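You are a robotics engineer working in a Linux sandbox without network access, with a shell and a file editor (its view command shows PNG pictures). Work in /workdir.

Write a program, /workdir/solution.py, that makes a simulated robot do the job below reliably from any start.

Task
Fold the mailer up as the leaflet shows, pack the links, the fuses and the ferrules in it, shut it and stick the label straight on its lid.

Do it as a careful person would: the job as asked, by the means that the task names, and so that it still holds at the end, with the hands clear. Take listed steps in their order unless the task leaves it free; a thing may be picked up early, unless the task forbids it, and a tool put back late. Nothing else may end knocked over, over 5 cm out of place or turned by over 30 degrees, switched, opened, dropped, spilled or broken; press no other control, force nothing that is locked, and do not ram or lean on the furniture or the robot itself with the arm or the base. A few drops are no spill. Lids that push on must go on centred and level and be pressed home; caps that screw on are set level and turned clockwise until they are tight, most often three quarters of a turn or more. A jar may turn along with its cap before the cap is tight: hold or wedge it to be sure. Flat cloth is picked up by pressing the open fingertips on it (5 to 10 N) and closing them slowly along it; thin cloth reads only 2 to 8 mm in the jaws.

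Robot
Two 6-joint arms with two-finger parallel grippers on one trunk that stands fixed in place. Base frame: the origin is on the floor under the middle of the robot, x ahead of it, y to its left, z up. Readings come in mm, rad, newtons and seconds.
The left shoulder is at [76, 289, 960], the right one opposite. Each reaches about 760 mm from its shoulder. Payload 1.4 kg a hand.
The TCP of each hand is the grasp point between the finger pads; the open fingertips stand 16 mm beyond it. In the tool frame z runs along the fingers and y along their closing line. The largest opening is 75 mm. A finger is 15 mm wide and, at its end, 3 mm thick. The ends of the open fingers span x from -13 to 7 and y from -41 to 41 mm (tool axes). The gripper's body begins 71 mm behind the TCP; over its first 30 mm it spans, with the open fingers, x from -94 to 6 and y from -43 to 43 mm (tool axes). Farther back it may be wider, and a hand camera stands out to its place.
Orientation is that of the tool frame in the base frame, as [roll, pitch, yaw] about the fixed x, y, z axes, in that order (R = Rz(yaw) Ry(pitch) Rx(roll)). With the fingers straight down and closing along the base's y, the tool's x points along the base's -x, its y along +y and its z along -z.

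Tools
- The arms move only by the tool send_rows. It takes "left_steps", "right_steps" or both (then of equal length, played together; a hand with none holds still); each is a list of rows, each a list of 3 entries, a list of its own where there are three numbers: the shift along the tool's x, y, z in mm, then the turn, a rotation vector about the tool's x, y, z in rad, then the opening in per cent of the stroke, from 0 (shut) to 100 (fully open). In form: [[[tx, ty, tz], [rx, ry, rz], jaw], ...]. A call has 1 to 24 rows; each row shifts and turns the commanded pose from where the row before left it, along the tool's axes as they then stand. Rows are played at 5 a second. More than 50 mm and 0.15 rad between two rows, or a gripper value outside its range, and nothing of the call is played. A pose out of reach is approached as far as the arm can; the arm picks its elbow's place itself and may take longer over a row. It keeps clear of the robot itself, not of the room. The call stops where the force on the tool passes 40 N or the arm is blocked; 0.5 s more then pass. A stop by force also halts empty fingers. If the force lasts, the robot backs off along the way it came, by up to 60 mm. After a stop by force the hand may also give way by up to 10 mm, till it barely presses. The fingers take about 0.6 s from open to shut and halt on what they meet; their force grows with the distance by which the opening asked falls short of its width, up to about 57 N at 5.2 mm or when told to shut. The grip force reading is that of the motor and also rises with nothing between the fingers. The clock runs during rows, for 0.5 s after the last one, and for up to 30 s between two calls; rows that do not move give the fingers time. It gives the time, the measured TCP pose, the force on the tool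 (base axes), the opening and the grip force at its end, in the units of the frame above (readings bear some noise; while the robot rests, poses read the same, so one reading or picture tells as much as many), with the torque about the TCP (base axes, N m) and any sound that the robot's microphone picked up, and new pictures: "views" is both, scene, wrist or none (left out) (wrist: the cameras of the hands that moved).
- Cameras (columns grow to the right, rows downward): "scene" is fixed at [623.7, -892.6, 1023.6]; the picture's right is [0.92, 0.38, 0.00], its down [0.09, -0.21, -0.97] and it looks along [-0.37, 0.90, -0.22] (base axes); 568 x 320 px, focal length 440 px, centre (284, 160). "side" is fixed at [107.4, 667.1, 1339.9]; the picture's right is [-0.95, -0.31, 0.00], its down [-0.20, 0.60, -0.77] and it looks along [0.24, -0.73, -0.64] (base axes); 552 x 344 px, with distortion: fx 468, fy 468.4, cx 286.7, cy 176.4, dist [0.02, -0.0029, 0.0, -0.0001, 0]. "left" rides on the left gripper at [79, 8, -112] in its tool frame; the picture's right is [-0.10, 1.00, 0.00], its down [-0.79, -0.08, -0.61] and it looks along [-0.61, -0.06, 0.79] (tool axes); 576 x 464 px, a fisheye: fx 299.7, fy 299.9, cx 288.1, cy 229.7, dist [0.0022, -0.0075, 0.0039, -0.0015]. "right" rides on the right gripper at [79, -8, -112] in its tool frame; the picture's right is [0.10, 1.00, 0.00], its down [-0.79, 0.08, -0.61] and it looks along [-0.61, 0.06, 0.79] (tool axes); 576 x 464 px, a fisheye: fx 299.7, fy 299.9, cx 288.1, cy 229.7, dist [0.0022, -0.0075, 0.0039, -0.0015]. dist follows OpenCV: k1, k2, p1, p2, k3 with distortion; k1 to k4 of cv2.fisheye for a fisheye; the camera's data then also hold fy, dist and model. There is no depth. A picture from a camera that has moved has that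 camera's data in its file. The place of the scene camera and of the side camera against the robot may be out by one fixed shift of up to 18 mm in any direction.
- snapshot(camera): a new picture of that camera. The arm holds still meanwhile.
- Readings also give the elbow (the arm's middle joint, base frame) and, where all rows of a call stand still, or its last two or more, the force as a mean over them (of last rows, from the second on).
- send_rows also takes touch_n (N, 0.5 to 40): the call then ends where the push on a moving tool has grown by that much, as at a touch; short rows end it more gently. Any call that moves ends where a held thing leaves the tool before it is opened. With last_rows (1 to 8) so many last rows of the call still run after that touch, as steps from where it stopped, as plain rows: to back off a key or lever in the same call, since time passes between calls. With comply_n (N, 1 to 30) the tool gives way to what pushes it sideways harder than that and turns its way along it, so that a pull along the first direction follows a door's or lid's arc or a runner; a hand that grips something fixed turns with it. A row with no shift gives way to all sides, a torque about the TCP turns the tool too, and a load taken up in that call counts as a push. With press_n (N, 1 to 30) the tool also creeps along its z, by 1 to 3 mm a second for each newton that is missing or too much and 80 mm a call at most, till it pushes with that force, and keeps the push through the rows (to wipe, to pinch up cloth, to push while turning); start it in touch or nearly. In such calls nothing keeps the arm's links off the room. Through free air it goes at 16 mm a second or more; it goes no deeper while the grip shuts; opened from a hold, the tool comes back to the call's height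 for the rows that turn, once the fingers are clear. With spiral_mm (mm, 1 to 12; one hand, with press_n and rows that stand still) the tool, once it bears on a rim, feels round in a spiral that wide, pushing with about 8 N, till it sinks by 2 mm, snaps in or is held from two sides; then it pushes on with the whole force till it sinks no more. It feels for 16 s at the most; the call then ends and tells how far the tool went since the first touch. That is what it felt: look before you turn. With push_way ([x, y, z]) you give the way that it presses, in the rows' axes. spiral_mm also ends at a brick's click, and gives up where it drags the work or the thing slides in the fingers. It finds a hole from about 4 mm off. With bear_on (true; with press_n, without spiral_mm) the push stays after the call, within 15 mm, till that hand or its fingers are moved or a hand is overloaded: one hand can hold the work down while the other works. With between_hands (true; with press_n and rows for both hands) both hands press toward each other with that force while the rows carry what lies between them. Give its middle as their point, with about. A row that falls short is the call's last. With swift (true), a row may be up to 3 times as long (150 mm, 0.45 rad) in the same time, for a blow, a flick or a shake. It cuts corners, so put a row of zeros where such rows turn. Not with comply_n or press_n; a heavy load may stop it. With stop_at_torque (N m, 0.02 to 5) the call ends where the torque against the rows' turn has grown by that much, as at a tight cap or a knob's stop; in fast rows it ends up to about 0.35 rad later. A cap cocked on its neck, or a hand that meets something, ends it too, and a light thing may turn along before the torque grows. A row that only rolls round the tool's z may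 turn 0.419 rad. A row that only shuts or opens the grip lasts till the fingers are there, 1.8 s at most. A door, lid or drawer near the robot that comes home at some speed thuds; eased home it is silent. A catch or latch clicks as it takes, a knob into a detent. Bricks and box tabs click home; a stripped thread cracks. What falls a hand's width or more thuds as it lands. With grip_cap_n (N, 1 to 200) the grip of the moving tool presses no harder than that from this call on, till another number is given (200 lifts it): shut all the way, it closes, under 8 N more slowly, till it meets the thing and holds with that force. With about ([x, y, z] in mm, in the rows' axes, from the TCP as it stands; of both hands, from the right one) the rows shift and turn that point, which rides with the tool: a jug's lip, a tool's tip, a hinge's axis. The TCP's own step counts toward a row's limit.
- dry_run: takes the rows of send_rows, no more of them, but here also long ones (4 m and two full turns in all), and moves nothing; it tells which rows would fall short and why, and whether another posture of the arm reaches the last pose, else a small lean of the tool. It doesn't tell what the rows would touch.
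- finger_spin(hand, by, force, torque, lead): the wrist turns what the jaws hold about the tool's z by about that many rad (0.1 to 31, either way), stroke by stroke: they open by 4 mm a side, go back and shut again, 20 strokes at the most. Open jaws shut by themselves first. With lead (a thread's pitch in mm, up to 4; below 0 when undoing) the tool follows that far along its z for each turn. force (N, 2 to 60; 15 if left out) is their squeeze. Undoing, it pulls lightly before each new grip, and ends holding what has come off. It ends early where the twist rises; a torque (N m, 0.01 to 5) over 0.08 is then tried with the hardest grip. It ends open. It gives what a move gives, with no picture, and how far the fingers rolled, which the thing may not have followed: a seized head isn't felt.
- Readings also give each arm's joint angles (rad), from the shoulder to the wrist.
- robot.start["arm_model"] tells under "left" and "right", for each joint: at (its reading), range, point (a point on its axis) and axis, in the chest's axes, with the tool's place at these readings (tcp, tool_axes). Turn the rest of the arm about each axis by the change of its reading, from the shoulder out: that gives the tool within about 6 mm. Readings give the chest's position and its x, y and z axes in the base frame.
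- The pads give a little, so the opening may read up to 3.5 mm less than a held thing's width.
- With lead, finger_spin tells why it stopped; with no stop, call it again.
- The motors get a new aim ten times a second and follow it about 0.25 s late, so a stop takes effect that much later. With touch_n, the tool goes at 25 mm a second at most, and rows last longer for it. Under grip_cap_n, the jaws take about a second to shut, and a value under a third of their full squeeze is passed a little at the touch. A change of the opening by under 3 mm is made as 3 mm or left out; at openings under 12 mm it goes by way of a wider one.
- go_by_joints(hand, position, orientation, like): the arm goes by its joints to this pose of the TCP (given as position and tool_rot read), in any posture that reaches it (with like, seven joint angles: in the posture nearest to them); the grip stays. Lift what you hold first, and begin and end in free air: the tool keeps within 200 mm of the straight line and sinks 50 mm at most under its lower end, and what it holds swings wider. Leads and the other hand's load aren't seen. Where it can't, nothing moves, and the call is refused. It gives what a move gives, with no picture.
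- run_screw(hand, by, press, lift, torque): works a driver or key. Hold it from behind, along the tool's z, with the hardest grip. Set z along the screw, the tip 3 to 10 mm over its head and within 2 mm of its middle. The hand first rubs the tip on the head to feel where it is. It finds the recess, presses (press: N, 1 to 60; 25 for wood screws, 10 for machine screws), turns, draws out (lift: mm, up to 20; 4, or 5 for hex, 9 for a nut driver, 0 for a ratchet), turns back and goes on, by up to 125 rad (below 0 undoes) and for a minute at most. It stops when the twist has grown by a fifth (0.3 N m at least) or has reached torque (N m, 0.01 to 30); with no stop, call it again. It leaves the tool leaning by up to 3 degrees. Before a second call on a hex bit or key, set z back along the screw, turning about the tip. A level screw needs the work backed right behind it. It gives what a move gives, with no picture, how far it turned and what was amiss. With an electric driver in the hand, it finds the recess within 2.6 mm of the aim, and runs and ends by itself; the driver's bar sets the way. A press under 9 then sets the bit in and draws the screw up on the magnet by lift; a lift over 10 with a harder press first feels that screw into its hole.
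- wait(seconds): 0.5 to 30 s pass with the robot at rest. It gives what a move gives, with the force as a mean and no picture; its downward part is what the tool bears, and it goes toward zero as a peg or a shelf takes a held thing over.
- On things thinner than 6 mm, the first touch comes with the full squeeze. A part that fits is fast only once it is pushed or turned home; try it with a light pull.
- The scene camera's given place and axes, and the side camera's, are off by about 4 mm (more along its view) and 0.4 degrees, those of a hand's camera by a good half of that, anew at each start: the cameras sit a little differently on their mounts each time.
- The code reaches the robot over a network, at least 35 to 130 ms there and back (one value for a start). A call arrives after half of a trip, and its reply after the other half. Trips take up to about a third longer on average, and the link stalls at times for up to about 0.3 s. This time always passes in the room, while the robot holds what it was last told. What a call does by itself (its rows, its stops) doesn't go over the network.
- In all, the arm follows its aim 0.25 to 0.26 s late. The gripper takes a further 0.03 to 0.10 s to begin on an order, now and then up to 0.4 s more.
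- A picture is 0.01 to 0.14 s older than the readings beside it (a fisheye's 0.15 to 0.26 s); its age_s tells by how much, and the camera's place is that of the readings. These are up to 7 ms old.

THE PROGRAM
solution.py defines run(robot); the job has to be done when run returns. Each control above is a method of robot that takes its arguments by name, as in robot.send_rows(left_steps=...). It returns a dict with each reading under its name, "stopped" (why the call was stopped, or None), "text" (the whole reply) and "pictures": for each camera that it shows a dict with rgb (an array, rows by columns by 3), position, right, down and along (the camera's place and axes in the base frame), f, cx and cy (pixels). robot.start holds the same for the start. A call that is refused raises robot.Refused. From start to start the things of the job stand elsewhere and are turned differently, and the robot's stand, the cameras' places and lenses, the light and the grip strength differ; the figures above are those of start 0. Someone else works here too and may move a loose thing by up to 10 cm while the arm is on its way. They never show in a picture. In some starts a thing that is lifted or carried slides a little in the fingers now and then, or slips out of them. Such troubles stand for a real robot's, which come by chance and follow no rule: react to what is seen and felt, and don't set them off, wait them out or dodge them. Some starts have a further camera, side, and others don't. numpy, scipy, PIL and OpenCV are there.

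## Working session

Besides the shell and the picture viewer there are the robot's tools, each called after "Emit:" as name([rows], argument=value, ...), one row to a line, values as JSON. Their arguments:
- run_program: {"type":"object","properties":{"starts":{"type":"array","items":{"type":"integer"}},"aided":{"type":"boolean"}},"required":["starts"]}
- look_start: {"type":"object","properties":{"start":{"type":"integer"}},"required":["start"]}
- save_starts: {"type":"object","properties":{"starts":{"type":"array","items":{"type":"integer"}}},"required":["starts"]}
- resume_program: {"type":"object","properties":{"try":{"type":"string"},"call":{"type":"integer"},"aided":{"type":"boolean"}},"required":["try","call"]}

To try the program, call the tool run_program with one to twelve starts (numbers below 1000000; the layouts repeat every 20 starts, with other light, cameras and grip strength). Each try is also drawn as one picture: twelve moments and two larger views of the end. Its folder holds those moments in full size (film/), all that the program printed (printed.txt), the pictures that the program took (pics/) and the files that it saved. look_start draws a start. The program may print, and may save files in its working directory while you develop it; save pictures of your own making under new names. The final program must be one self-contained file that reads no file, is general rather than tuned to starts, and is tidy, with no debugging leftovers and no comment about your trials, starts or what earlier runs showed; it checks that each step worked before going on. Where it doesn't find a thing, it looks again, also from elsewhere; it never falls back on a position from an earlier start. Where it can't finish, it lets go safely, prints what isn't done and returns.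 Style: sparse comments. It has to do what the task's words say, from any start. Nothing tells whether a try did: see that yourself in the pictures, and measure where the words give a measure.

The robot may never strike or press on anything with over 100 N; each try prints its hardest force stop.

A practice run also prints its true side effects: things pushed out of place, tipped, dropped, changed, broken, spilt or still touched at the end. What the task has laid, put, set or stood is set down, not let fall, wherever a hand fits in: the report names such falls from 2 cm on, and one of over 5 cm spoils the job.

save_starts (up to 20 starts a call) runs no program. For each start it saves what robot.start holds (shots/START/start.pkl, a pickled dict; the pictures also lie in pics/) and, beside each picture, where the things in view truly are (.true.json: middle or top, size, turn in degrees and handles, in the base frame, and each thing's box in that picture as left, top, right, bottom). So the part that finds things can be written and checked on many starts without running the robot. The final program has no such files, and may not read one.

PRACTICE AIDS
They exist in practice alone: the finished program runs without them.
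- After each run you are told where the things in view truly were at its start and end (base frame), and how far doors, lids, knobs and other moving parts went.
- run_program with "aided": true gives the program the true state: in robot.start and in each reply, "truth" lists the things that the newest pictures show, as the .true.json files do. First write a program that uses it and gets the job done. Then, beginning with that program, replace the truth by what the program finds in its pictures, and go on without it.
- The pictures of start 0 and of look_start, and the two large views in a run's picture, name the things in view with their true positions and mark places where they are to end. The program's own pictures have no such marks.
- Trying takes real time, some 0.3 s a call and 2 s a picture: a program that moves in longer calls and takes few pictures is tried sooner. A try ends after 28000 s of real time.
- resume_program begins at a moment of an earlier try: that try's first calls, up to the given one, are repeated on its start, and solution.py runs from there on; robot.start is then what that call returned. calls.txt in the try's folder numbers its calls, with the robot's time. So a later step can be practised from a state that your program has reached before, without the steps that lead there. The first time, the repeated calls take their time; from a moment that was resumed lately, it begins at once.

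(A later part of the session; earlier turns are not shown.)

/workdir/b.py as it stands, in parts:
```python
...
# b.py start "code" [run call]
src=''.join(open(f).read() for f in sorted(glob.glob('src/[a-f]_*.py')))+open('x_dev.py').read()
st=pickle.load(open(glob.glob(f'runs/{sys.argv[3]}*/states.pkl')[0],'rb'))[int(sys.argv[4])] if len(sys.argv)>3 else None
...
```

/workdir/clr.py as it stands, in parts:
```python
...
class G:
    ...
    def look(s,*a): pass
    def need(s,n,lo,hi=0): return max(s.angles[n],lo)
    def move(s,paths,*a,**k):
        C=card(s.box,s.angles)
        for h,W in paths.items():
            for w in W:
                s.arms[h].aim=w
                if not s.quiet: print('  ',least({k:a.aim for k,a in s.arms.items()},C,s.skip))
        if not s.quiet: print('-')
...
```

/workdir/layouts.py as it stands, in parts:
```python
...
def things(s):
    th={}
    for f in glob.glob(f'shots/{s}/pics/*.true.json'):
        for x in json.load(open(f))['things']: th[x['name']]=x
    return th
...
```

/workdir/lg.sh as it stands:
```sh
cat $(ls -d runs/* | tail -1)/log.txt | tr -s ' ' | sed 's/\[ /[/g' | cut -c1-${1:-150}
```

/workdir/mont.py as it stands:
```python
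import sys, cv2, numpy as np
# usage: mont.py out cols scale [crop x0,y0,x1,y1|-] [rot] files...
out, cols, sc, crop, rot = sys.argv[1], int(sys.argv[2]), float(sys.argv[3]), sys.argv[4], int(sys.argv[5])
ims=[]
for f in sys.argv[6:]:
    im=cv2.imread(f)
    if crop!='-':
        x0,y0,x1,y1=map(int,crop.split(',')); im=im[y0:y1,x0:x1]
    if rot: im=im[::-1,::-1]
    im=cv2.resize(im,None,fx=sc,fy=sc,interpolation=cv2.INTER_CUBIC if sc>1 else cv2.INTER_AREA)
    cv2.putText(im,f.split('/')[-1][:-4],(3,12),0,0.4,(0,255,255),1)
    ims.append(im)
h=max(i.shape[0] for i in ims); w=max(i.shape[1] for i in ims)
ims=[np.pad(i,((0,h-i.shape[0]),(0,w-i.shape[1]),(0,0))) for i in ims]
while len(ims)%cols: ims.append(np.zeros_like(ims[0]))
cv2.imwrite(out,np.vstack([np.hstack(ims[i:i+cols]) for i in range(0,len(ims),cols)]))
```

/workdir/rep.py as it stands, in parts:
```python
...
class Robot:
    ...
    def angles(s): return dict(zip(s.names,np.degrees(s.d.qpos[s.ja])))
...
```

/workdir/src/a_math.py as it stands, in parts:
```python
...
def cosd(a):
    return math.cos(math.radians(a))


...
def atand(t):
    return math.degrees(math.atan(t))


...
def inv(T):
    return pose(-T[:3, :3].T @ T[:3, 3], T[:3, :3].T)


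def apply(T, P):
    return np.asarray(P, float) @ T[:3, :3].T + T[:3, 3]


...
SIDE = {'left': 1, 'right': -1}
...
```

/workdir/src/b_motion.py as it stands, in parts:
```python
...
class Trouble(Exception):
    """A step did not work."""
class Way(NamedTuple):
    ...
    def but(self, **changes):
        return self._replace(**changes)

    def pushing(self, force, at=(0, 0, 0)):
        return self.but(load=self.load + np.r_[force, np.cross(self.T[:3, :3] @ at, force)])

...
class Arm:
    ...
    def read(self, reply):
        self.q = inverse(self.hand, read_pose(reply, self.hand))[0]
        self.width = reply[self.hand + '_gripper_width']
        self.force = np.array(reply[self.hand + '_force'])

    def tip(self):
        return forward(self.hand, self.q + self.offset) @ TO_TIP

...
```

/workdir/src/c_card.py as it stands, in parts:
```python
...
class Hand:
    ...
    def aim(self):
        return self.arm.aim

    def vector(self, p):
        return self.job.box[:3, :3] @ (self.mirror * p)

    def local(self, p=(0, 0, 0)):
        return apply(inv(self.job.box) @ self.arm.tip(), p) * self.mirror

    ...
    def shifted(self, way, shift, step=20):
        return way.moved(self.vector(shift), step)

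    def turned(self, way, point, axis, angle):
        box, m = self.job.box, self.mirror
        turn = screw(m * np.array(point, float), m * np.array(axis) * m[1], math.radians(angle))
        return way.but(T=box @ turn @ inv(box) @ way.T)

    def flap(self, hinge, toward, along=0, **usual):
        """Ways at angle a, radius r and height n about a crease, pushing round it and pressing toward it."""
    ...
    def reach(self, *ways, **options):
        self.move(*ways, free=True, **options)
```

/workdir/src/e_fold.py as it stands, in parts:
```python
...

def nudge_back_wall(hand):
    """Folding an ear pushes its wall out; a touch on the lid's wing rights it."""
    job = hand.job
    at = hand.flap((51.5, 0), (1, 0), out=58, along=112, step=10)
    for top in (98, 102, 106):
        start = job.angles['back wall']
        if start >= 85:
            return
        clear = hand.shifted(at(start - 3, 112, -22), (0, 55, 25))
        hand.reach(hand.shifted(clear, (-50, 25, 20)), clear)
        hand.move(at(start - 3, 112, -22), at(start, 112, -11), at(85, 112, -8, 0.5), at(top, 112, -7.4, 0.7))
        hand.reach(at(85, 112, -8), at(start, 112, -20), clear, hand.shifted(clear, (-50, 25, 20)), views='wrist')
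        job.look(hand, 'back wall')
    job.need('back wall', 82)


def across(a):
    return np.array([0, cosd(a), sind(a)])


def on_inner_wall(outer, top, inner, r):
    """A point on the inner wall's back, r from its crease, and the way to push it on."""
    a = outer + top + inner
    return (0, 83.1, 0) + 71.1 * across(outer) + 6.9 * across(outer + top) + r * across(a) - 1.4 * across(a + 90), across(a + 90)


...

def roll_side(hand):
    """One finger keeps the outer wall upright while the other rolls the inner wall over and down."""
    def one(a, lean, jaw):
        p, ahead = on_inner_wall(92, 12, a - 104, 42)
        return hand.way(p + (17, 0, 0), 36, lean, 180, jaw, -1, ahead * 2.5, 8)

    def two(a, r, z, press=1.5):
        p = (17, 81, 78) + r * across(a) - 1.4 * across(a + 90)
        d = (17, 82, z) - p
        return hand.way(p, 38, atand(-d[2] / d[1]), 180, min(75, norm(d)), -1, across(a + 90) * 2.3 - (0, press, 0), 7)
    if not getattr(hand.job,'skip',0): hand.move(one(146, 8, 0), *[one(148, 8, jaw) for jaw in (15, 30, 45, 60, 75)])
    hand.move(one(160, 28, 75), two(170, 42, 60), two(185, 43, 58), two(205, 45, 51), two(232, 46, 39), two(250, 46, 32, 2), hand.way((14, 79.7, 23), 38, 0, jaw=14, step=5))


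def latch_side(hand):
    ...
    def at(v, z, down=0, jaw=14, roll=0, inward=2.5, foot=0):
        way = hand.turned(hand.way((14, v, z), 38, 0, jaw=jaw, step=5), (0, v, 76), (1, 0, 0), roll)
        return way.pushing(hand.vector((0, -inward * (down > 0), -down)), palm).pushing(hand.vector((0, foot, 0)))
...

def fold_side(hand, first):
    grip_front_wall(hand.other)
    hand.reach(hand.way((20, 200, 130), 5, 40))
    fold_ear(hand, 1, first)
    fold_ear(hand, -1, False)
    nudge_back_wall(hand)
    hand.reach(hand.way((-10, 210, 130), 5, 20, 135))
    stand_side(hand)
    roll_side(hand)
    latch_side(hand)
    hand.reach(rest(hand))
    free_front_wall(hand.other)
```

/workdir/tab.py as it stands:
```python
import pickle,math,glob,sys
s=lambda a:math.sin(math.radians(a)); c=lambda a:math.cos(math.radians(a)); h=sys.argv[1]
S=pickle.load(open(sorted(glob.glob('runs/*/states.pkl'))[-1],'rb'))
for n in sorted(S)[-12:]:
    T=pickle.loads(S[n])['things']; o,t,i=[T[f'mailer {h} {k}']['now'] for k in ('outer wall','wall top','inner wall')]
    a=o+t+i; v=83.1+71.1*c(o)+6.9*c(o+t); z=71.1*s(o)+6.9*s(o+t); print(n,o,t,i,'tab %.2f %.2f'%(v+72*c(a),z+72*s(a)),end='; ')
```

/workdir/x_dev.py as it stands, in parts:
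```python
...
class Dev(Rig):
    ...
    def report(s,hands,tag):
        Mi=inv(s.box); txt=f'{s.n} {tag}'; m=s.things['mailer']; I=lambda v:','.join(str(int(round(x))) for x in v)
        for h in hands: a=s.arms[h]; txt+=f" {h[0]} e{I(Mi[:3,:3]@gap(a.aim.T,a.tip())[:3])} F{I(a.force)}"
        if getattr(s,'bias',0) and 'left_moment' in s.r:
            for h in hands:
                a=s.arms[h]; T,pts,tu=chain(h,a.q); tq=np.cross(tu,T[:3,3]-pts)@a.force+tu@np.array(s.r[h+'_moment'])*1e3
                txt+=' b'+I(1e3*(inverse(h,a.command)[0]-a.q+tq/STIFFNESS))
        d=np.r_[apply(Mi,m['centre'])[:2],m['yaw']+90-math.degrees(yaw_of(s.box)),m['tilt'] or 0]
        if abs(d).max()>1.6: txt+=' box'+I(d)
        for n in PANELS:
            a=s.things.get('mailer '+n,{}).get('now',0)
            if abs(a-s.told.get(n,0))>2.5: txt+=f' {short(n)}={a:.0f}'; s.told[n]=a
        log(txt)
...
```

View /workdir/v/a.png

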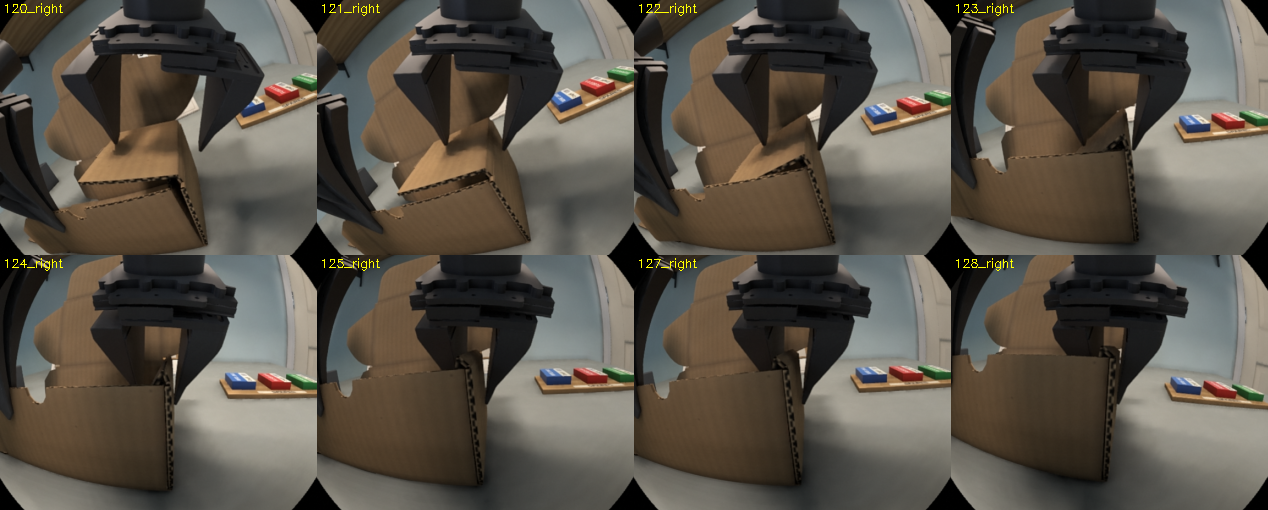

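```bash
cd /workdir && cat runs/069*/log.txt | tr -s ' ' | cut -c1-170 | tail -22; echo; cat runs/075*/log.txt | tr -s ' ' | cut -c1-170 | tail -24; sed -n 204,214p steps.py | cut -c1-240; sed -n 251,264p steps.py | cut -c1-260
```

```text
122 land l e[ 1 -3 0] F[0 2 7] [0 0] 0 back=88 front=89 Lfront_ear=90 Linner=120 Louter=90 Lwall_top=56 Rback_ear=-24 Rfront_ear=-14 
[14.9 76.7 16.1] 12.3 1.3
123 roll7 l e[ 0 -8 0] F[-1 2 5] [0 0] 0 back=88 front=89 Lfront_ear=90 Linner=117 Louter=90 Lwall_top=56 Rback_ear=-24 Rfront_ear=-14 
[14.5 78.3 16.1] 22.2 0.5
124 roll11 l e[ 0 -9 -1] F[-1 2 6] [0 0] 0 back=88 front=89 Lfront_ear=90 Linner=118 Louter=90 Lwall_top=59 Rback_ear=-24 Rfront_ear=-14 
[14.2 81.7 16. ] 22.2 1.0
125 roll15 l e[ 0 -11 -2] F[-1 2 6] [0 0] 0 back=88 front=89 Lfront_ear=90 Linner=119 Louter=90 Lwall_top=61 Rback_ear=-24 Rfront_ear=-14 
[14.3 84. 16.1] 22.4 1.1
126 palm12 l e[ 0 -13 -3] F[-1 1 11] [0 0] 0 back=88 front=89 Lfront_ear=90 Linner=99 Louter=90 Lwall_top=80 Rback_ear=-24 Rfront_ear=-14 heard: click
[14.1 82.4 13.3] 22.4 1.6
127 palm18 l e[ -1 -15 -5] F[ 1 2 14] [0 0] 0 back=88 front=89 Lfront_ear=90 Linner=91 Louter=90 Lwall_top=90 Rback_ear=-24 Rfront_ear=-14 
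[13. 80.1 11.4] 22.6 2.4
128 palm24 l e[ -1 -16 -6] F[ 1 3 21] [0 0] 0 back=88 front=89 Lfront_ear=90 Linner=86 Louter=90 Lwall_top=94 Rback_ear=-24 Rfront_ear=-14 
[12.7 79.3 10.2] 23.0 4.5
129 eased l e[-1 1 0] F[ 0 0 -2] [0 0] 0 back=89 front=89 Lfront_ear=89 Linner=86 Louter=90 Lwall_top=93 Rback_ear=-24 Rfront_ear=-14 
130 off l e[-1 1 -1] F[ 0 0 -2] [0 0] 0 back=89 Lfront_ear=89 Linner=86 Louter=90 Lwall_top=93 Rback_ear=-24 Rfront_ear=-14 

 palm [-37.5 -76.4 100.9] roll -0.3 13.9 4.5 [-2.1, 0.0, 14.3]
163 land r e[10 4 7] F[ 1 -2 6] [11 1] 2 back=89 front=89 Linner=86 Louter=90 Lwall_top=93 Rback_ear=90 Rfront_ear=90 Rinner=124 Router=90 Rwall_top=51 
 palm [-38. -75.9 86.4] roll 0.2 13.7 3.1 [-1.3, 0.2, 14.1]
164 roll r e[ 8 -2 4] F[-1 -1 6] [13 -4] 0 back=89 front=89 Linner=86 Louter=90 Lwall_top=93 Rback_ear=90 Rfront_ear=90 Rinner=124 Router=90 Rwall_top=48 
 palm [-38.5 -75. 84.3] roll 10.9 27.9 0.4 [-1.6, 0.9, 14.9]
165 palm r e[ 8 -2 4] F[ 1 1 18] [13 -4] 0 back=89 front=89 Linner=86 Louter=90 Lwall_top=93 Rback_ear=89 Rfront_ear=89 Rinner=100 Router=89 Rwall_top=73 
 palm [-39. -75.9 81.4] roll 10.7 27.9 1.2 [-1.4, 0.8, 13.6]
166 roll r e[ 4 -17 3] F[0 0 8] [ 11 -17] -2 back=89 front=89 Linner=86 Louter=90 Rback_ear=89 Rfront_ear=89 Rinner=103 Router=90 Rwall_top=71 
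 palm [-42. -86.3 82. ] roll 14.3 27.9 0.8 [-1.9, 0.9, 13.7]
167 palm r e[ 2 -17 3] F[ 0 1 19] [ 11 -17] -2 back=89 front=89 Linner=86 Louter=90 Rback_ear=89 Rfront_ear=89 Rinner=103 Router=90 Rwall_top=72 
 palm [-43.2 -86.1 81. ] roll 14.5 28.3 3.4 [-2.0, -0.4, 13.9]
168 roll r e[ 2 -28 3] F[-1 0 8] [ 11 -26] -3 back=89 front=89 Linner=86 Louter=90 Rback_ear=90 Rfront_ear=90 Rinner=106 Router=90 Rwall_top=70 
 palm [-43.7 -93.3 81.8] roll 17.0 28.1 2.4 [-2.3, 0.1, 14.8]
170 l e[ 1 2 -2] F[-3 0 18] [ 12 -24] -2 back=89 front=89 Linner=86 Louter=90 Rback_ear=90 Rfront_ear=90 Rinner=112 Router=90 Rwall_top=64 
171 palm r e[ -4 -35 1] F[ 0 2 19] [ 8 -26] -2 3 back=89 front=89 Linner=86 Louter=90 Rback_ear=90 Rfront_ear=90 Rinner=99 Router=90 Rwall_top=81 LEFTheard: click
 palm [-48. -99.7 78.5] roll 18.5 28.7 4.1 [-2.5, -0.8, 17.7]
173 l e[ 2 2 -3] F[-1 1 20] [ 1 -12] 3 back=89 front=89 Linner=86 Louter=90 Lwall_top=93 Rback_ear=90 Rfront_ear=90 Rinner=98 Router=90 Rwall_top=81 
174 eased r e[-3 1 -1] F[-1 0 -3] [-1 -5] 4 back=89 front=89 Linner=86 Louter=90 Lwall_top=93 Rback_ear=90 Rfront_ear=90 Rinner=98 Router=90 Rwall_top=81 LEFT
175 off r e[-1 0 0] F[ 0 -1 -2] [-1 -5] 4 front=89 Linner=86 Louter=90 Lwall_top=93 Rback_ear=90 Rfront_ear=90 Rinner=98 Router=90 Rwall_top=81 
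True
175 holder l e[ 2 2 -3] F[ 0 0 19] [-1 -5] 4 front=89 Linner=86 Louter=90 Lwall_top=93 Rback_ear=90 Rfront_ear=90 Rinner=98 Router=90 Rwall_top=81 
[-79.6 143.6 2.6]
176 l e[ 0 2 -2] F[ 0 0 -2] [-1 -5] 4 front=89 Linner=86 Louter=90 Lwall_top=93 Rback_ear=90 Rfront_ear=90 Rinner=98 Router=90 Rwall_top=81 
177 away l e[-1 4 -1] F[ 0 -1 -2] r e[-1 1 -4] F[-2 0 -1] [-1 -5] 4 front=89 Linner=86 Louter=90 Lwall_top=93 Rinner=98 Router=90 Rwall_top=81 
def side_latch(g,h):
    def w(z,F,roll=0,jaw=14): return turned(g,g.way(h,(14,79.7,z),38,0,180,jaw,force=(0,-.22*F,-F),step=5),(0,SIDE[h]*79,74),(SIDE[h],0,0),roll)
    g.go({h:[w(24,0,0,15)]},'low',views='wrist'); g.at={h:(6,0,-88)}
    g.go({h:[w(17,0),w(16,6),w(16,6)]},'land',views='wrist')
    g.go({h:[w(16,6,r,22) for r in (7,12,17,17)]},'roll',views='wrist')
    g.go({h:[w(14,F,17,22) for F in (12,12,16,16)]},'palm',views='wrist'); ok='click' in g.r['text']
    g.go({h:[w(16,8,0,22),w(17,0,0,22),w(21,0,0,30),w(28,0,0,40)]},'eased',views='wrist'); g.at={}; side_off(g,h)
    return ok
def wall_hold(g,h,press=24):
    w=lambda z,**k: g.way(h,(0,78,76.4+z),5,40,90,50,**k)
    g.go({h:[w(50),w(14)]}); g.go({h:[w(0,step=4),w(0,force=(0,0,-5)),w(0,force=(0,-.25*press,-press))]},'held',views='wrist')
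def side_latch(g,h):
    V=79.7; S=SIDE[h]
    def w(z,F,roll=0,jaw=14,P=2.5): return turned(g,g.way(h,(14,V,z),38,0,180,jaw,force=(0,-P*(F>0),-F),step=5),(0,S*V,76),(S,0,0),roll)
    def palm(): T=inv(g.M)@g.tip(h); return apply(T,(6,0,-88)),T
    def show(): P,T=palm(); log('  palm',P.round(1),'roll %.1f'%math.degrees(math.atan2(T[1,2]*S,-T[2,2])),g.r[h+'_gripper_width'],g.r[h+'_grasp_force'],g.r[OTHER[h]+'_force'])
    g.go({h:[w(24,0,0,15)]},'low',views='wrist'); g.at={h:(6,0,-88)}; show()
    g.go({h:[w(17,0),w(16,6),w(16,6)]},'land',views='wrist'); show(); V=palm()[0][1]*S
    for foot in (4,6,8):
        g.extra={h:g.M[:3,:3]@(0,S*foot,0)}
        g.go({h:[w(16,6,r,28) for r in (5,9,9,9)]},'roll',views='wrist'); show()
        g.go({h:[w(14,F,9,28,3.5) for F in (12,12,16,16)]},'palm',views='wrist'); ok='click' in g.r['text']; show()
        if ok: break
    g.extra={}; g.go({h:[w(16,8,5,28),w(17,0,0,28),w(21,0,0,30),w(28,0,0,40)]},'eased',views='wrist'); g.at={}; side_off(g,h)
    return ok
```

```bash
cd /workdir && cat > ang.py <<'E'
import pickle,glob,sys
S=pickle.load(open(glob.glob(f'runs/{sys.argv[1]}*/states.pkl')[0],'rb'))
for name in sys.argv[2:]:
    last=None; print(name,end=': ')
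    for n in sorted(S):
        a=pickle.loads(S[n])['things'].get('mailer '+name,{}).get('now')
        if a!=last: print(f'{n}:{a}',end=' '); last=a
    print()
E
python3 ang.py 078 "back wall" "front wall" "right lid wing" "right outer wall"; python3 ang.py 051 "back wall" "front wall"; python3 ang.py 076 "back wall"
```

```text
back wall: 72:76.5 74:92.7 75:91.7 82:91.6 85:91.3 87:77.7 89:77.8 90:78.0 91:78.2 92:78.4 93:78.5 94:78.8 95:78.9 
front wall: 72:90.1 73:90.2 74:92.7 75:90.2 79:90.1 80:90.2 81:90.3 82:90.2 85:91.0 89:91.1 90:90.9 
right lid wing: 72:0.1 74:5.9 75:1.2 85:4.9 
right outer wall: 72:-0.0 83:0.3 85:80.9 86:89.0 87:90.4 88:90.3 89:90.2 90:89.8 91:89.9 92:89.7 94:89.6 95:88.8 96:51.0 
back wall: 21:-0.1 28:82.0 29:120.1 30:136.6 31:142.8 32:154.7 33:154.8 34:91.2 48:87.6 
front wall: 21:26.1 51:89.8 52:136.3 53:142.6 54:149.8 56:88.4 
back wall: 56:87.6 61:87.2 66:76.5 89:76.6 90:76.7 91:76.8 92:77.0 93:77.2 94:77.4 95:77.6 96:77.7 97:77.9 
```

```bash
cd /workdir && python3 -c "
import cv2; print(cv2.imread('runs/078_start16/film/06_258s.png').shape)"; python3 mont.py v/b.png 2 1.6 230,20,480,300 0 runs/078*/film/04_242s.png runs/078*/film/06_258s.png; python3 mont.py v/c.png 1 0.966 - 1 runs/078*/pics/116_right.png; python3 mont.py v/a.png 2 1 - 0 v/b.png v/c.png
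```

```text
(400, 640, 3)
```

View /workdir/v/a.png

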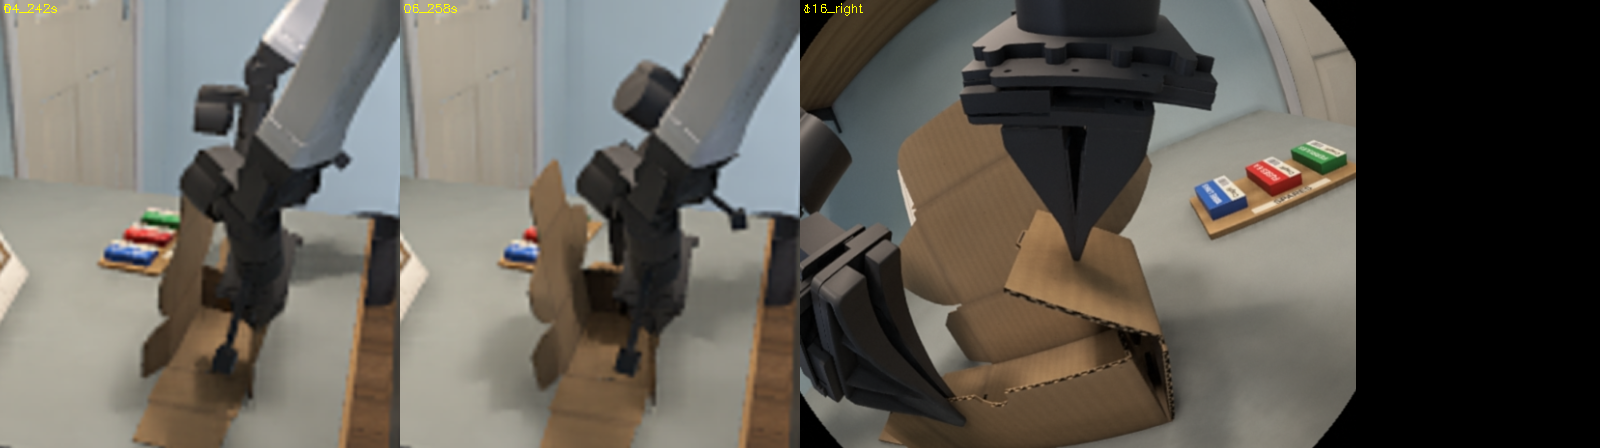

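```bash
cd /workdir && python3 - <<'E'
import re
p='src/e_fold.py'; s=open(p).read()
a=s.index('def nudge_back_wall'); b=s.index('def across')
s=s[:a]+'''def trim_back_wall(hand, goal=86.5):
    """Short of upright the ear is in the side wall's way, past upright the wing; a touch on the wing sets it."""
    job = hand.job
    at = hand.flap((51.5, 0), (1, 0), out=58, along=112, step=10)
    beyond = {1: 1.5, -1: 1.5}
    for _ in range(4):
        start = job.angles['back wall']
        if abs(start - goal) <= 2.3:
            return
        way = 1 if start < goal else -1
        gap = -8.5 if way > 0 else 22
        near = at(start - 5 * way, 112, gap - 4 * way)
        clear = [hand.shifted(near, (0, 55, 25)), hand.shifted(near, (-50, 80, 45))]
        hand.reach(*clear[::-1])
        hand.move(near, at(goal + beyond[way] * way, 112, gap, 0.3 * way, step=5))
        hand.reach(near, *clear, views='wrist')
        job.look(hand, 'back wall')
        beyond[way] += (goal - job.angles['back wall']) * way
    job.need('back wall', 82, 90)


'''+s[b:]
s=s.replace('nudge_back_wall(hand)','trim_back_wall(hand)').replace("if not getattr(hand.job,'skip',0): ","")
s=s.replace("hand.way(p + (17, 0, 0), 36,","hand.way(p + (7, 0, 0), 36,").replace("p = (17, 81, 78)","p = (9, 81, 78)").replace("d = (17, 82, z) - p","d = (9, 82, z) - p").replace("hand.way((14, 79.7, 23), 38, 0, jaw=14, step=5)","hand.way((10, 79.7, 23), 38, 0, jaw=15, step=5)").replace("hand.way((14, v, z), 38","hand.way((12, v, z), 38")
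open(p,'w').write(s)
E
python3 b.py 16 "trim_back_wall(R); R.reach(R.way((-10, 210, 130), 5, 20, 135)); stand_side(R); roll_side(R); latch_side(R)" 076 72
```

```text
(no output)
```

Emit:
resume_program(try="076_start16", call=72, aided=true)

```text
start 16: the program ran to its end; ended at 286 s after 26 calls; force stops 0; side effects: mb box front is still touched; picture: runs/080_start16/film.png
truly, at the start (base frame, mm): mailer middle [324.0, 10.0, 721.0], turned -87.0 degrees; links middle [565.0, -179.0, 737.0], turned -4.0 degrees; mailer inside top [328.0, 10.0, 723.0], turned -87.0 degrees; fuses middle [560.0, -257.0, 737.0], turned -4.0 degrees; ferrules middle [554.0, -334.0, 737.0], turned -4.0 degrees; label middle [441.0, 424.0, 795.0], turned -91.0 degrees; mailer left outer wall middle [318.0, 129.0, 721.0], turned to -0.0 degrees (shut 90.0, open 0.0); mailer left wall top middle [316.0, 168.0, 721.0], turned to -0.0 degrees (shut 90.0, open 0.0); mailer left back ear middle [404.0, 117.0, 721.0], turned to 0.0 degrees (shut 90.0, open 0.0); mailer left front ear middle [233.0, 109.0, 721.0], turned to -0.0 degrees (shut 90.0, open 0.0); mailer left inner wall middle [314.0, 206.0, 721.0], turned to -0.0 degrees (shut 90.0, open 0.0); mailer back wall middle [411.0, 15.0, 721.0], turned to -0.0 degrees (shut 90.0, open 0.0); mailer front wall middle [237.0, 6.0, 721.0], turned to 0.0 degrees (shut 90.0, open 0.0); mailer left lid wing middle [491.0, 117.0, 721.0], turned to 0.0 degrees (shut 90.0, open 0.0); mailer lid middle [496.0, 19.0, 721.0], turned to -0.0 degrees (shut 90.0, open 0.0); mailer right outer wall middle [330.0, -109.0, 721.0], turned to -0.0 degrees (shut 90.0, open 0.0)
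truly, at the end (base frame, mm): mailer middle [372.0, 9.0, 722.0], turned -90.0 degrees; links middle [565.0, -179.0, 737.0], turned -4.0 degrees; mailer inside top [376.0, 9.0, 723.0], turned -90.0 degrees; fuses middle [560.0, -257.0, 737.0], turned -4.0 degrees; ferrules middle [554.0, -334.0, 737.0], turned -4.0 degrees; label middle [441.0, 424.0, 795.0], turned -91.0 degrees; mailer right inner wall middle [372.0, -84.0, 792.0], turned to 71.0 degrees (shut 90.0, open 0.0); mailer front wall middle [321.0, 10.0, 757.0], turned to 90.0 degrees (shut 90.0, open 0.0); mailer right lid wing middle [427.0, -89.0, 842.0], turned to 0.8 degrees (shut 90.0, open 0.0); mailer left front ear middle [315.0, 112.0, 756.0], turned to -14.5 degrees (shut 90.0, open 0.0); mailer right wall top middle [372.0, -118.0, 780.0], turned to 44.0 degrees (shut 90.0, open 0.0); mailer right front ear middle [343.0, -71.0, 756.0], turned to 89.3 degrees (shut 90.0, open 0.0); mailer right back ear middle [402.0, -71.0, 756.0], turned to 89.4 degrees (shut 90.0, open 0.0); mailer lid middle [428.0, 9.0, 842.0], turned to 0.6 degrees (shut 90.0, open 0.0); mailer right outer wall middle [372.0, -96.0, 749.0], turned to 51.3 degrees (shut 90.0, open 0.0); mailer left outer wall middle [373.0, 128.0, 722.0], turned to 0.1 degrees (shut 90.0, open 0.0)
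truly, parts that move: mailer left outer wall turns from 90 (shut) to 0 (open) degrees: -0 at the start, -0 to 0.2 on the way, 0.1 at the end; mailer left wall top turns from 90 (shut) to 0 (open) degrees: -0 at the start, -0.1 to -0 on the way, -0.1 at the end; mailer left back ear turns from 90 (shut) to 0 (open) degrees: 0 at the start, -23.5 to 0 on the way, -23.5 at the end; mailer left front ear turns from 90 (shut) to 0 (open) degrees: -0 at the start, -14.5 to -0 on the way, -14.5 at the end; mailer left inner wall turns from 90 (shut) to 0 (open) degrees: -0 at the start, -0 to -0 on the way, -0 at the end; mailer back wall turns from 90 (shut) to 0 (open) degrees: -0 at the start, -0 to 87.9 on the way, 87.9 at the end; mailer front wall turns from 90 (shut) to 0 (open) degrees: 0 at the start, 0 to 90.3 on the way, 90 at the end; mailer left lid wing turns from 90 (shut) to 0 (open) degrees: 0 at the start, 0 to 0 on the way, 0 at the end
```

```bash
cd /workdir && ./lg.sh; python3 ang.py 080 "back wall"
```

```text
73 trim_back_wall r e1,-1,1 F-5,1,1
74 trim_back_wall r e-1,0,0 F4,-1,0 back=88
75 trim_back_wall r e1,0,-1 F4,-1,-1
76 run r e0,-1,2 F6,1,0
77 stand_side r e-2,0,-1 F0,1,-1
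78 pin r e0,1,1 F-2,1,2
79 pin r e-2,-1,-1 F-1,1,6
80 pin r e-2,2,0 F-1,-11,7 l e-1,2,-2 F-1,4,20
81 pin r e-2,-2,-6 F3,-2,0 Rtop=12 Rinner=54
82 pin r e1,-2,-1 F0,0,-1 l e-1,4,-3 F2,-1,16 Rtop=-1 Rinner=24
83 stand_side r e0,-1,0 F0,-2,0
85 stand_side r e2,1,1 F-2,-2,1 Router=86 Rtop=10 Rinner=47
86 roll_side r e-1,11,1 F-1,-1,0 Router=90 Rinner=57
87 roll_side r e3,0,9 F-4,-4,8 RfrontE=90 RbackE=90 Rtop=47 Rinner=126
 ! 88 stopped in row 6 (right hand): the held thing left the tool; the commanded pose is now the measured one
90 latch_side r e3,1,5 F0,-1,13 Rtop=53 Rinner=122
91 latch_side r e5,4,4 F-1,1,10 Rtop=58 Rinner=114
92 latch_side r e2,2,3 F-1,1,25 Rtop=76 Rinner=95
93 latch_side r e5,3,3 F0,5,4
94 latch_side r e2,1,3 F-1,4,26
95 latch_side r e5,2,3 F1,7,5
96 latch_side r e1,0,2 F-1,6,25
97 latch_side r e0,4,-3 F0,0,-2 Rtop=59
98 latch_side r e-1,0,-4 F0,0,-2 Router=51 Rtop=44 Rinner=71
TROUBLE the right tab did not click home
back wall: 72:76.5 74:87.8 87:87.9 
```

```bash
cd /workdir && python3 -c "
from clr import *
S=pickle.load(open(glob.glob('runs/080*/states.pkl')[0],'rb'))
for n in (87,90,91,92,93,94,95,96):
    d=pickle.loads(S[n]); T=inv(d['M'])@d['aim']['right'][0]; print(n,T[:3,3],apply(T,(6,0,-88)),d['things']['mailer']['centre'],d['M'][:3,3])
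"; python3 tab.py right
```

```text
87 [ 10.  -79.7  23. ] [-48.9 -79.7  88.7] [371.0, 10.0, 721.0] [371.   10.  721.4]
90 [ 12.  -79.7  15. ] [-46.9 -79.7  80.7] [372.0, 10.0, 721.0] [371.   10.  721.4]
91 [ 12.  -87.7  15.8] [-46.9 -77.5  80.6] [372.0, 10.0, 721.0] [371.   10.  721.4]
92 [ 12.  -88.2  12.8] [-46.9 -77.9  77.6] [372.0, 10.0, 721.0] [371.   10.  721.4]
93 [ 12.  -87.7  15.8] [-46.9 -77.5  80.6] [372.0, 10.0, 721.0] [371.   10.  721.4]
94 [ 12.  -88.2  12.8] [-46.9 -77.9  77.6] [372.0, 10.0, 721.0] [371.   10.  721.4]
95 [ 12.  -87.7  15.8] [-46.9 -77.5  80.6] [372.0, 10.0, 721.0] [371.   10.  721.4]
96 [ 12.  -88.2  12.8] [-46.9 -77.9  77.6] [372.0, 9.0, 721.0] [371.   10.  721.4]
85 85.5 10.2 47.2 tab 30.57 121.18; 86 89.6 12.1 56.8 tab 15.21 104.24; 87 90.4 46.6 125.6 tab 68.28 4.40; 90 90.3 52.9 122.0 tab 71.18 3.48; 91 89.8 58.0 113.5 tab 66.62 3.60; 92 89.3 76.4 94.7 tab 65.28 1.81; 93 89.3 75.8 95.5 tab 65.54 1.84; 94 89.3 76.1 95.3 tab 65.66 1.78; 95 89.3 75.3 96.3 tab 65.93 1.83; 96 89.3 75.7 96.0 tab 66.04 1.77; 97 88.2 58.9 95.0 tab 45.85 11.18; 98 51.3 44.0 71.0 tab 56.97 79.41; 
```

```bash
cd /workdir && python3 - <<'E'
p='src/e_fold.py'; s=open(p).read()
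a=s.index('def roll_side'); b=s.index('def fold_side')
s=s[:a]+'''PALM = (6, 0, -88)


def astride(hand, v, z, jaw, down=0, roll=0, foot=0):
    """The fingers on both sides of the side wall, the palm bearing down and inward on its top."""
    way = hand.turned(hand.way((12, v, z), 38, 0, jaw=jaw, step=5), (0, v, 76), (1, 0, 0), roll)
    return way.pushing(hand.vector((0, -2.5 * (down > 0), -down)), PALM).pushing(hand.vector((0, foot, 0)))


def roll_side(hand):
    """One finger keeps the outer wall upright while the other rolls the inner wall over and down."""
    def one(a, lean, jaw):
        p, ahead = on_inner_wall(92, 12, a - 104, 42)
        return hand.way(p + (7, 0, 0), 36, lean, 180, jaw, -1, ahead * 2.5, 8)

    def two(a, r, z, press=1.5):
        p = (9, 81, 78) + r * across(a) - 1.4 * across(a + 90)
        d = (9, 82, z) - p
        return hand.way(p, 38, atand(-d[2] / d[1]), 180, min(75, norm(d)), -1, across(a + 90) * 2.3 - (0, press, 0), 7)
    hand.move(one(146, 8, 0), *[one(148, 8, jaw) for jaw in (15, 30, 45, 60, 75)], one(160, 28, 75))
    hand.move(two(170, 42, 60), two(185, 43, 58), two(205, 45, 51), two(232, 46, 39), two(248, 46, 32, 2),
              astride(hand, 78.5, 18, 16, 2), astride(hand, 77.5, 15, 16, 7), astride(hand, 77.5, 15, 16, 7))


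def latch_side(hand):
    """The palm presses the wall's top while the inner fingertip alone holds the tab over its slot."""
    job = hand.job
    job.heard = ''
    v = hand.local(PALM)[1]
    for jaw, reach in ((26, 15), (30, 20), (34, 25)):
        roll = atand(reach / 61)
        hand.move(*[astride(hand, v, 15, jaw, 6, roll, 4)] * 3)
        hand.move(*[astride(hand, v, 12, jaw, down, roll, 4) for down in (11, 11, 17, 17, 22, 22)])
        if 'click' in job.heard:
            break
    hand.move(astride(hand, v, 14, 36, 8, 8), astride(hand, v, 17, 36), astride(hand, v, 28, 44))
    hand.reach(astride(hand, 79.7, 110, 44).but(step=15), views='wrist')
    job.look(hand, hand.name + ' outer wall')
    if 'click' not in job.heard:
        raise Trouble(f'the {hand.name} tab did not click home')


'''+s[b:]
open(p,'w').write(s)
p='x_dev.py'; s=open(p).read()
a=s.index("        if getattr(s,'bias',0)"); b=s.index("        d=np.r_[apply(Mi")
s=s[:a]+'''        if tag=='latch_side' or tag=='roll_side':
            h=list(hands)[0]; H=s.hands[h]; o,t,i=[s.things[f'mailer {h} {k}']['now'] for k in ('outer wall','wall top','inner wall')]
            txt+=f" tip{I(H.local())} palm{I(H.local(PALM))} w{H.arm.width:.0f} tab{83.1+71.1*cosd(o)+6.9*cosd(o+t)+72*cosd(o+t+i):.1f}"
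'''+s[b:]
s=s.replace("e{I(Mi[:3,:3]@gap(a.aim.T,a.tip())[:3])}","e{I(Mi[:3,:3]@gap(a.aim.T,a.tip())[:3]*(1,SIDE[h],1))}")
open(p,'w').write(s)
E
python3 b.py 16 "g.keepon=1; roll_side(R); latch_side(R)" 080 85
```

```text
(no output)
```

Emit:
resume_program(try="080_start16", call=85, aided=true)

```text
start 16: the program ran to its end; ended at 279 s after 10 calls; force stops 0; side effects: mb box front is still touched; mb box right inner is still touched; picture: runs/081_start16/film.png
truly, at the start (base frame, mm): mailer middle [324.0, 10.0, 721.0], turned -87.0 degrees; links middle [565.0, -179.0, 737.0], turned -4.0 degrees; mailer inside top [328.0, 10.0, 723.0], turned -87.0 degrees; fuses middle [560.0, -257.0, 737.0], turned -4.0 degrees; ferrules middle [554.0, -334.0, 737.0], turned -4.0 degrees; label middle [441.0, 424.0, 795.0], turned -91.0 degrees; mailer left outer wall middle [318.0, 129.0, 721.0], turned to -0.0 degrees (shut 90.0, open 0.0); mailer left wall top middle [316.0, 168.0, 721.0], turned to -0.0 degrees (shut 90.0, open 0.0); mailer left back ear middle [404.0, 117.0, 721.0], turned to 0.0 degrees (shut 90.0, open 0.0); mailer left front ear middle [233.0, 109.0, 721.0], turned to -0.0 degrees (shut 90.0, open 0.0); mailer left inner wall middle [314.0, 206.0, 721.0], turned to -0.0 degrees (shut 90.0, open 0.0); mailer back wall middle [411.0, 15.0, 721.0], turned to -0.0 degrees (shut 90.0, open 0.0); mailer front wall middle [237.0, 6.0, 721.0], turned to 0.0 degrees (shut 90.0, open 0.0); mailer left lid wing middle [491.0, 117.0, 721.0], turned to 0.0 degrees (shut 90.0, open 0.0); mailer lid middle [496.0, 19.0, 721.0], turned to -0.0 degrees (shut 90.0, open 0.0); mailer right outer wall middle [330.0, -109.0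, 721.0], turned to -0.0 degrees (shut 90.0, open 0.0)
truly, at the end (base frame, mm): mailer middle [373.0, 7.0, 722.0], turned -90.0 degrees; links middle [565.0, -179.0, 737.0], turned -4.0 degrees; mailer inside top [377.0, 7.0, 723.0], turned -90.0 degrees; fuses middle [560.0, -257.0, 737.0], turned -4.0 degrees; ferrules middle [554.0, -334.0, 737.0], turned -4.0 degrees; label middle [441.0, 424.0, 795.0], turned -91.0 degrees; mailer right outer wall middle [373.0, -76.0, 758.0], turned to 89.8 degrees (shut 90.0, open 0.0); mailer right inner wall middle [373.0, -66.0, 762.0], turned to 111.7 degrees (shut 90.0, open 0.0); mailer right back ear middle [404.0, -72.0, 757.0], turned to 90.0 degrees (shut 90.0, open 0.0); mailer right front ear middle [345.0, -73.0, 756.0], turned to 90.1 degrees (shut 90.0, open 0.0); mailer right wall top middle [374.0, -73.0, 795.0], turned to 61.9 degrees (shut 90.0, open 0.0); mailer front wall middle [322.0, 7.0, 757.0], turned to 90.4 degrees (shut 90.0, open 0.0); mailer left front ear middle [316.0, 109.0, 756.0], turned to -14.5 degrees (shut 90.0, open 0.0); mailer back wall middle [426.0, 8.0, 757.0], turned to 87.6 degrees (shut 90.0, open 0.0); mailer right lid wing middle [429.0, -90.0, 842.0], turned to 0.8 degrees (shut 90.0, open 0.0); mailer left outer wall middle [372.0, 126.0, 722.0], turned to 0.4 degrees (shut 90.0, open 0.0)
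truly, parts that move: mailer left outer wall turns from 90 (shut) to 0 (open) degrees: -0 at the start, -0 to 0.4 on the way, 0.4 at the end; mailer left wall top turns from 90 (shut) to 0 (open) degrees: -0 at the start, -0.1 to -0 on the way, -0.1 at the end; mailer left back ear turns from 90 (shut) to 0 (open) degrees: 0 at the start, -23.5 to 0 on the way, -23.5 at the end; mailer left front ear turns from 90 (shut) to 0 (open) degrees: -0 at the start, -14.5 to -0 on the way, -14.5 at the end; mailer left inner wall turns from 90 (shut) to 0 (open) degrees: -0 at the start, -0 to -0 on the way, -0 at the end; mailer back wall turns from 90 (shut) to 0 (open) degrees: -0 at the start, -0 to 87.9 on the way, 87.6 at the end; mailer front wall turns from 90 (shut) to 0 (open) degrees: 0 at the start, 0 to 90.5 on the way, 90.4 at the end; mailer left lid wing turns from 90 (shut) to 0 (open) degrees: 0 at the start, 0 to 0 on the way, 0 at the end
```

```bash
cd /workdir && ./lg.sh
```

```text
86 roll_side r e-3,-4,0 F0,2,3 tip4,69,76 palm-48,104,138 w75 tab15.3 Rinner=68
 ! 87 stopped in row 12 (right hand): the held thing left the tool; the commanded pose is now the measured one
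 ! 89 stopped in row 6 (right hand): the held thing left the tool; the commanded pose is now the measured one
91 roll_side r e1,1,5 F-4,-6,12 tip13,79,20 palm-46,78,85 w15 tab69.8 box1,-2,0,0 RfrontE=90 RbackE=90 Router=90 Rtop=51 Rinner=123
92 latch_side r e4,-4,3 F0,1,8 tip16,88,19 palm-44,73,82 w26 tab72.4 box1,-2,0,0 Rtop=61 Rinner=115
93 latch_side r e0,-2,2 F-1,1,26 tip12,91,16 palm-47,75,79 w24 tab72.0 box1,-2,0,0 Rtop=69 Rinner=107
 ! 94 the right forearm leant on something, up to 10 N
94 latch_side r e3,-5,3 F-3,-3,5 tip15,92,21 palm-44,73,83 w31 tab74.1 box1,-2,0,0 Rtop=62 Rinner=116
 ! 95 the right forearm leant on something, up to 14 N
 ! 95 stopped in row 10 (right hand): the arm was blocked (forearm on the other arm); the commanded pose is now the measured o
95 latch_side r e0,0,0 F0,-1,1 tip21,86,22 palm-40,69,83 w31 tab69.0 box2,-3,0,0 Rinner=112
TROUBLE stopped in row 10 (right hand): the arm was blocked (forearm on the other arm); the commanded pose is now the measured one
```

```bash
cd /workdir && python3 - <<'E'
p='src/e_fold.py'; s=open(p).read()
s=s.replace('''def astride(hand, v, z, jaw, down=0, roll=0, foot=0):''','''def astride(hand, v, z, jaw, down=0, roll=0):''')
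s=s.replace('''    return way.pushing(hand.vector((0, -2.5 * (down > 0), -down)), PALM).pushing(hand.vector((0, foot, 0)))''','''    return way.pushing(hand.vector((0, -1.5 * (down > 0), -down)), PALM)''')
a=s.index('def latch_side'); b=s.index('def fold_side')
s=s[:a]+'''def latch_side(hand):
    """Rolled, the fingers hold the tab over its slot; as the roll eases, the palm drives it in."""
    job = hand.job
    job.heard = ''
    v = hand.local(PALM)[1]
    for roll, down in ((15, 22), (18, 25), (21, 25)):
        hand.move(astride(hand, v, 15, 16, 5, roll), astride(hand, v, 15, 16, 5, roll), astride(hand, v, 13, 16, down, roll))
        hand.move(*[astride(hand, v, 13, 16, down, a) for a in np.linspace(roll, 3, 14)])
        if 'click' in job.heard:
            break
    hand.move(astride(hand, v, 13, 24, 22, 3), astride(hand, v, 13, 24, 22, 3), astride(hand, v, 17, 30), astride(hand, v, 28, 44))
    hand.reach(astride(hand, 79.7, 110, 44).but(step=15), views='wrist')
    job.look(hand, hand.name + ' outer wall')
    if 'click' not in job.heard:
        raise Trouble(f'the {hand.name} tab did not click home')


'''+s[b:]
open(p,'w').write(s)
E
python3 b.py 16 "g.keepon=1; latch_side(R)" 081 91
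```

```text
(no output)
```

Emit:
resume_program(try="081_start16", call=91, aided=true)

```text
start 16: the program ran to its end; ended at 286 s after 6 calls; force stops 0; side effects: mb box front is still touched; picture: runs/082_start16/film.png
truly, at the start (base frame, mm): mailer middle [324.0, 10.0, 721.0], turned -87.0 degrees; links middle [565.0, -179.0, 737.0], turned -4.0 degrees; mailer inside top [328.0, 10.0, 723.0], turned -87.0 degrees; fuses middle [560.0, -257.0, 737.0], turned -4.0 degrees; ferrules middle [554.0, -334.0, 737.0], turned -4.0 degrees; label middle [441.0, 424.0, 795.0], turned -91.0 degrees; mailer left outer wall middle [318.0, 129.0, 721.0], turned to -0.0 degrees (shut 90.0, open 0.0); mailer left wall top middle [316.0, 168.0, 721.0], turned to -0.0 degrees (shut 90.0, open 0.0); mailer left back ear middle [404.0, 117.0, 721.0], turned to 0.0 degrees (shut 90.0, open 0.0); mailer left front ear middle [233.0, 109.0, 721.0], turned to -0.0 degrees (shut 90.0, open 0.0); mailer left inner wall middle [314.0, 206.0, 721.0], turned to -0.0 degrees (shut 90.0, open 0.0); mailer back wall middle [411.0, 15.0, 721.0], turned to -0.0 degrees (shut 90.0, open 0.0); mailer front wall middle [237.0, 6.0, 721.0], turned to 0.0 degrees (shut 90.0, open 0.0); mailer left lid wing middle [491.0, 117.0, 721.0], turned to 0.0 degrees (shut 90.0, open 0.0); mailer lid middle [496.0, 19.0, 721.0], turned to -0.0 degrees (shut 90.0, open 0.0); mailer right outer wall middle [330.0, -109.0, 721.0], turned to -0.0 degrees (shut 90.0, open 0.0)
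truly, at the end (base frame, mm): mailer middle [374.0, 8.0, 722.0], turned -90.0 degrees; links middle [565.0, -179.0, 737.0], turned -4.0 degrees; mailer inside top [378.0, 8.0, 723.0], turned -90.0 degrees; fuses middle [560.0, -257.0, 737.0], turned -4.0 degrees; ferrules middle [554.0, -334.0, 737.0], turned -4.0 degrees; label middle [441.0, 424.0, 795.0], turned -91.0 degrees; mailer right wall top middle [374.0, -72.0, 793.0], turned to 86.7 degrees (shut 90.0, open 0.0); mailer front wall middle [322.0, 8.0, 757.0], turned to 89.7 degrees (shut 90.0, open 0.0); mailer left front ear middle [317.0, 110.0, 755.0], turned to -14.5 degrees (shut 90.0, open 0.0); mailer right lid wing middle [427.0, -90.0, 842.0], turned to 0.8 degrees (shut 90.0, open 0.0); mailer right inner wall middle [374.0, -68.0, 758.0], turned to 92.7 degrees (shut 90.0, open 0.0); mailer right outer wall middle [374.0, -75.0, 757.0], turned to 89.6 degrees (shut 90.0, open 0.0); mailer right front ear middle [345.0, -72.0, 756.0], turned to 89.5 degrees (shut 90.0, open 0.0); mailer right back ear middle [403.0, -72.0, 756.0], turned to 89.4 degrees (shut 90.0, open 0.0); mailer lid middle [428.0, 8.0, 843.0], turned to 0.6 degrees (shut 90.0, open 0.0); mailer left outer wall middle [375.0, 127.0, 722.0], turned to 0.3 degrees (shut 90.0, open 0.0)
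truly, parts that move: mailer left outer wall turns from 90 (shut) to 0 (open) degrees: -0 at the start, -0 to 0.3 on the way, 0.3 at the end; mailer left wall top turns from 90 (shut) to 0 (open) degrees: -0 at the start, -0 to -0 on the way, -0 at the end; mailer left back ear turns from 90 (shut) to 0 (open) degrees: 0 at the start, 0 to 0 on the way, 0 at the end; mailer left front ear turns from 90 (shut) to 0 (open) degrees: -0 at the start, -14.5 to -0 on the way, -14.5 at the end; mailer left inner wall turns from 90 (shut) to 0 (open) degrees: -0 at the start, -0 to -0 on the way, -0 at the end; mailer back wall turns from 90 (shut) to 0 (open) degrees: -0 at the start, -0 to 88.7 on the way, 88.7 at the end; mailer front wall turns from 90 (shut) to 0 (open) degrees: 0 at the start, 0 to 90.1 on the way, 89.7 at the end; mailer left lid wing turns from 90 (shut) to 0 (open) degrees: 0 at the start, 0 to 0 on the way, 0 at the end
```

```bash
cd /workdir && ./lg.sh
```

```text
92 latch_side r e0,-7,2 F-3,-5,28 tip12,87,17 palm-46,72,82 w18 tab76.7 box1,-2,0,0 Rtop=70 Rinner=110
 ! 93 stopped in row 8 (right hand): the held thing left the tool; the commanded pose is now the measured one
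 ! 95 heard: click
95 latch_side r e4,2,4 F0,0,21 tip16,82,17 palm-45,77,81 w14 tab76.6 box3,-2,0,0 Rtop=84 Rinner=96
96 latch_side r e-3,0,-5 F-1,0,-3 tip9,78,23 palm-49,78,90 w44 tab75.5 box3,-2,0,0 Rtop=87 Rinner=93
97 latch_side r e-2,1,-5 F-1,0,-2 tip10,81,105 palm-48,82,171 w44 tab75.5 box3,-2,0,0
```

```bash
cd /workdir && python3 - <<'E'
p='src/e_fold.py'; s=open(p).read()
s=s.replace('''    trim_back_wall(hand)
    hand.reach(hand.way((-10''','''    if first:
        trim_back_wall(hand)
    hand.reach(hand.way((-10''')
s=s.replace("hand.move(astride(hand, v, 13, 24, 22, 3), astride(hand, v, 13, 24, 22, 3), astride","hand.move(*[astride(hand, v + 2, 12, 24, 25, 2)] * 4, astride")
open(p,'w').write(s)
E
python3 b.py 16 "R.reach(rest(R)); free_front_wall(L); g.look(); fold_side(L, False)" 082 97
```

```text
(no output)
```

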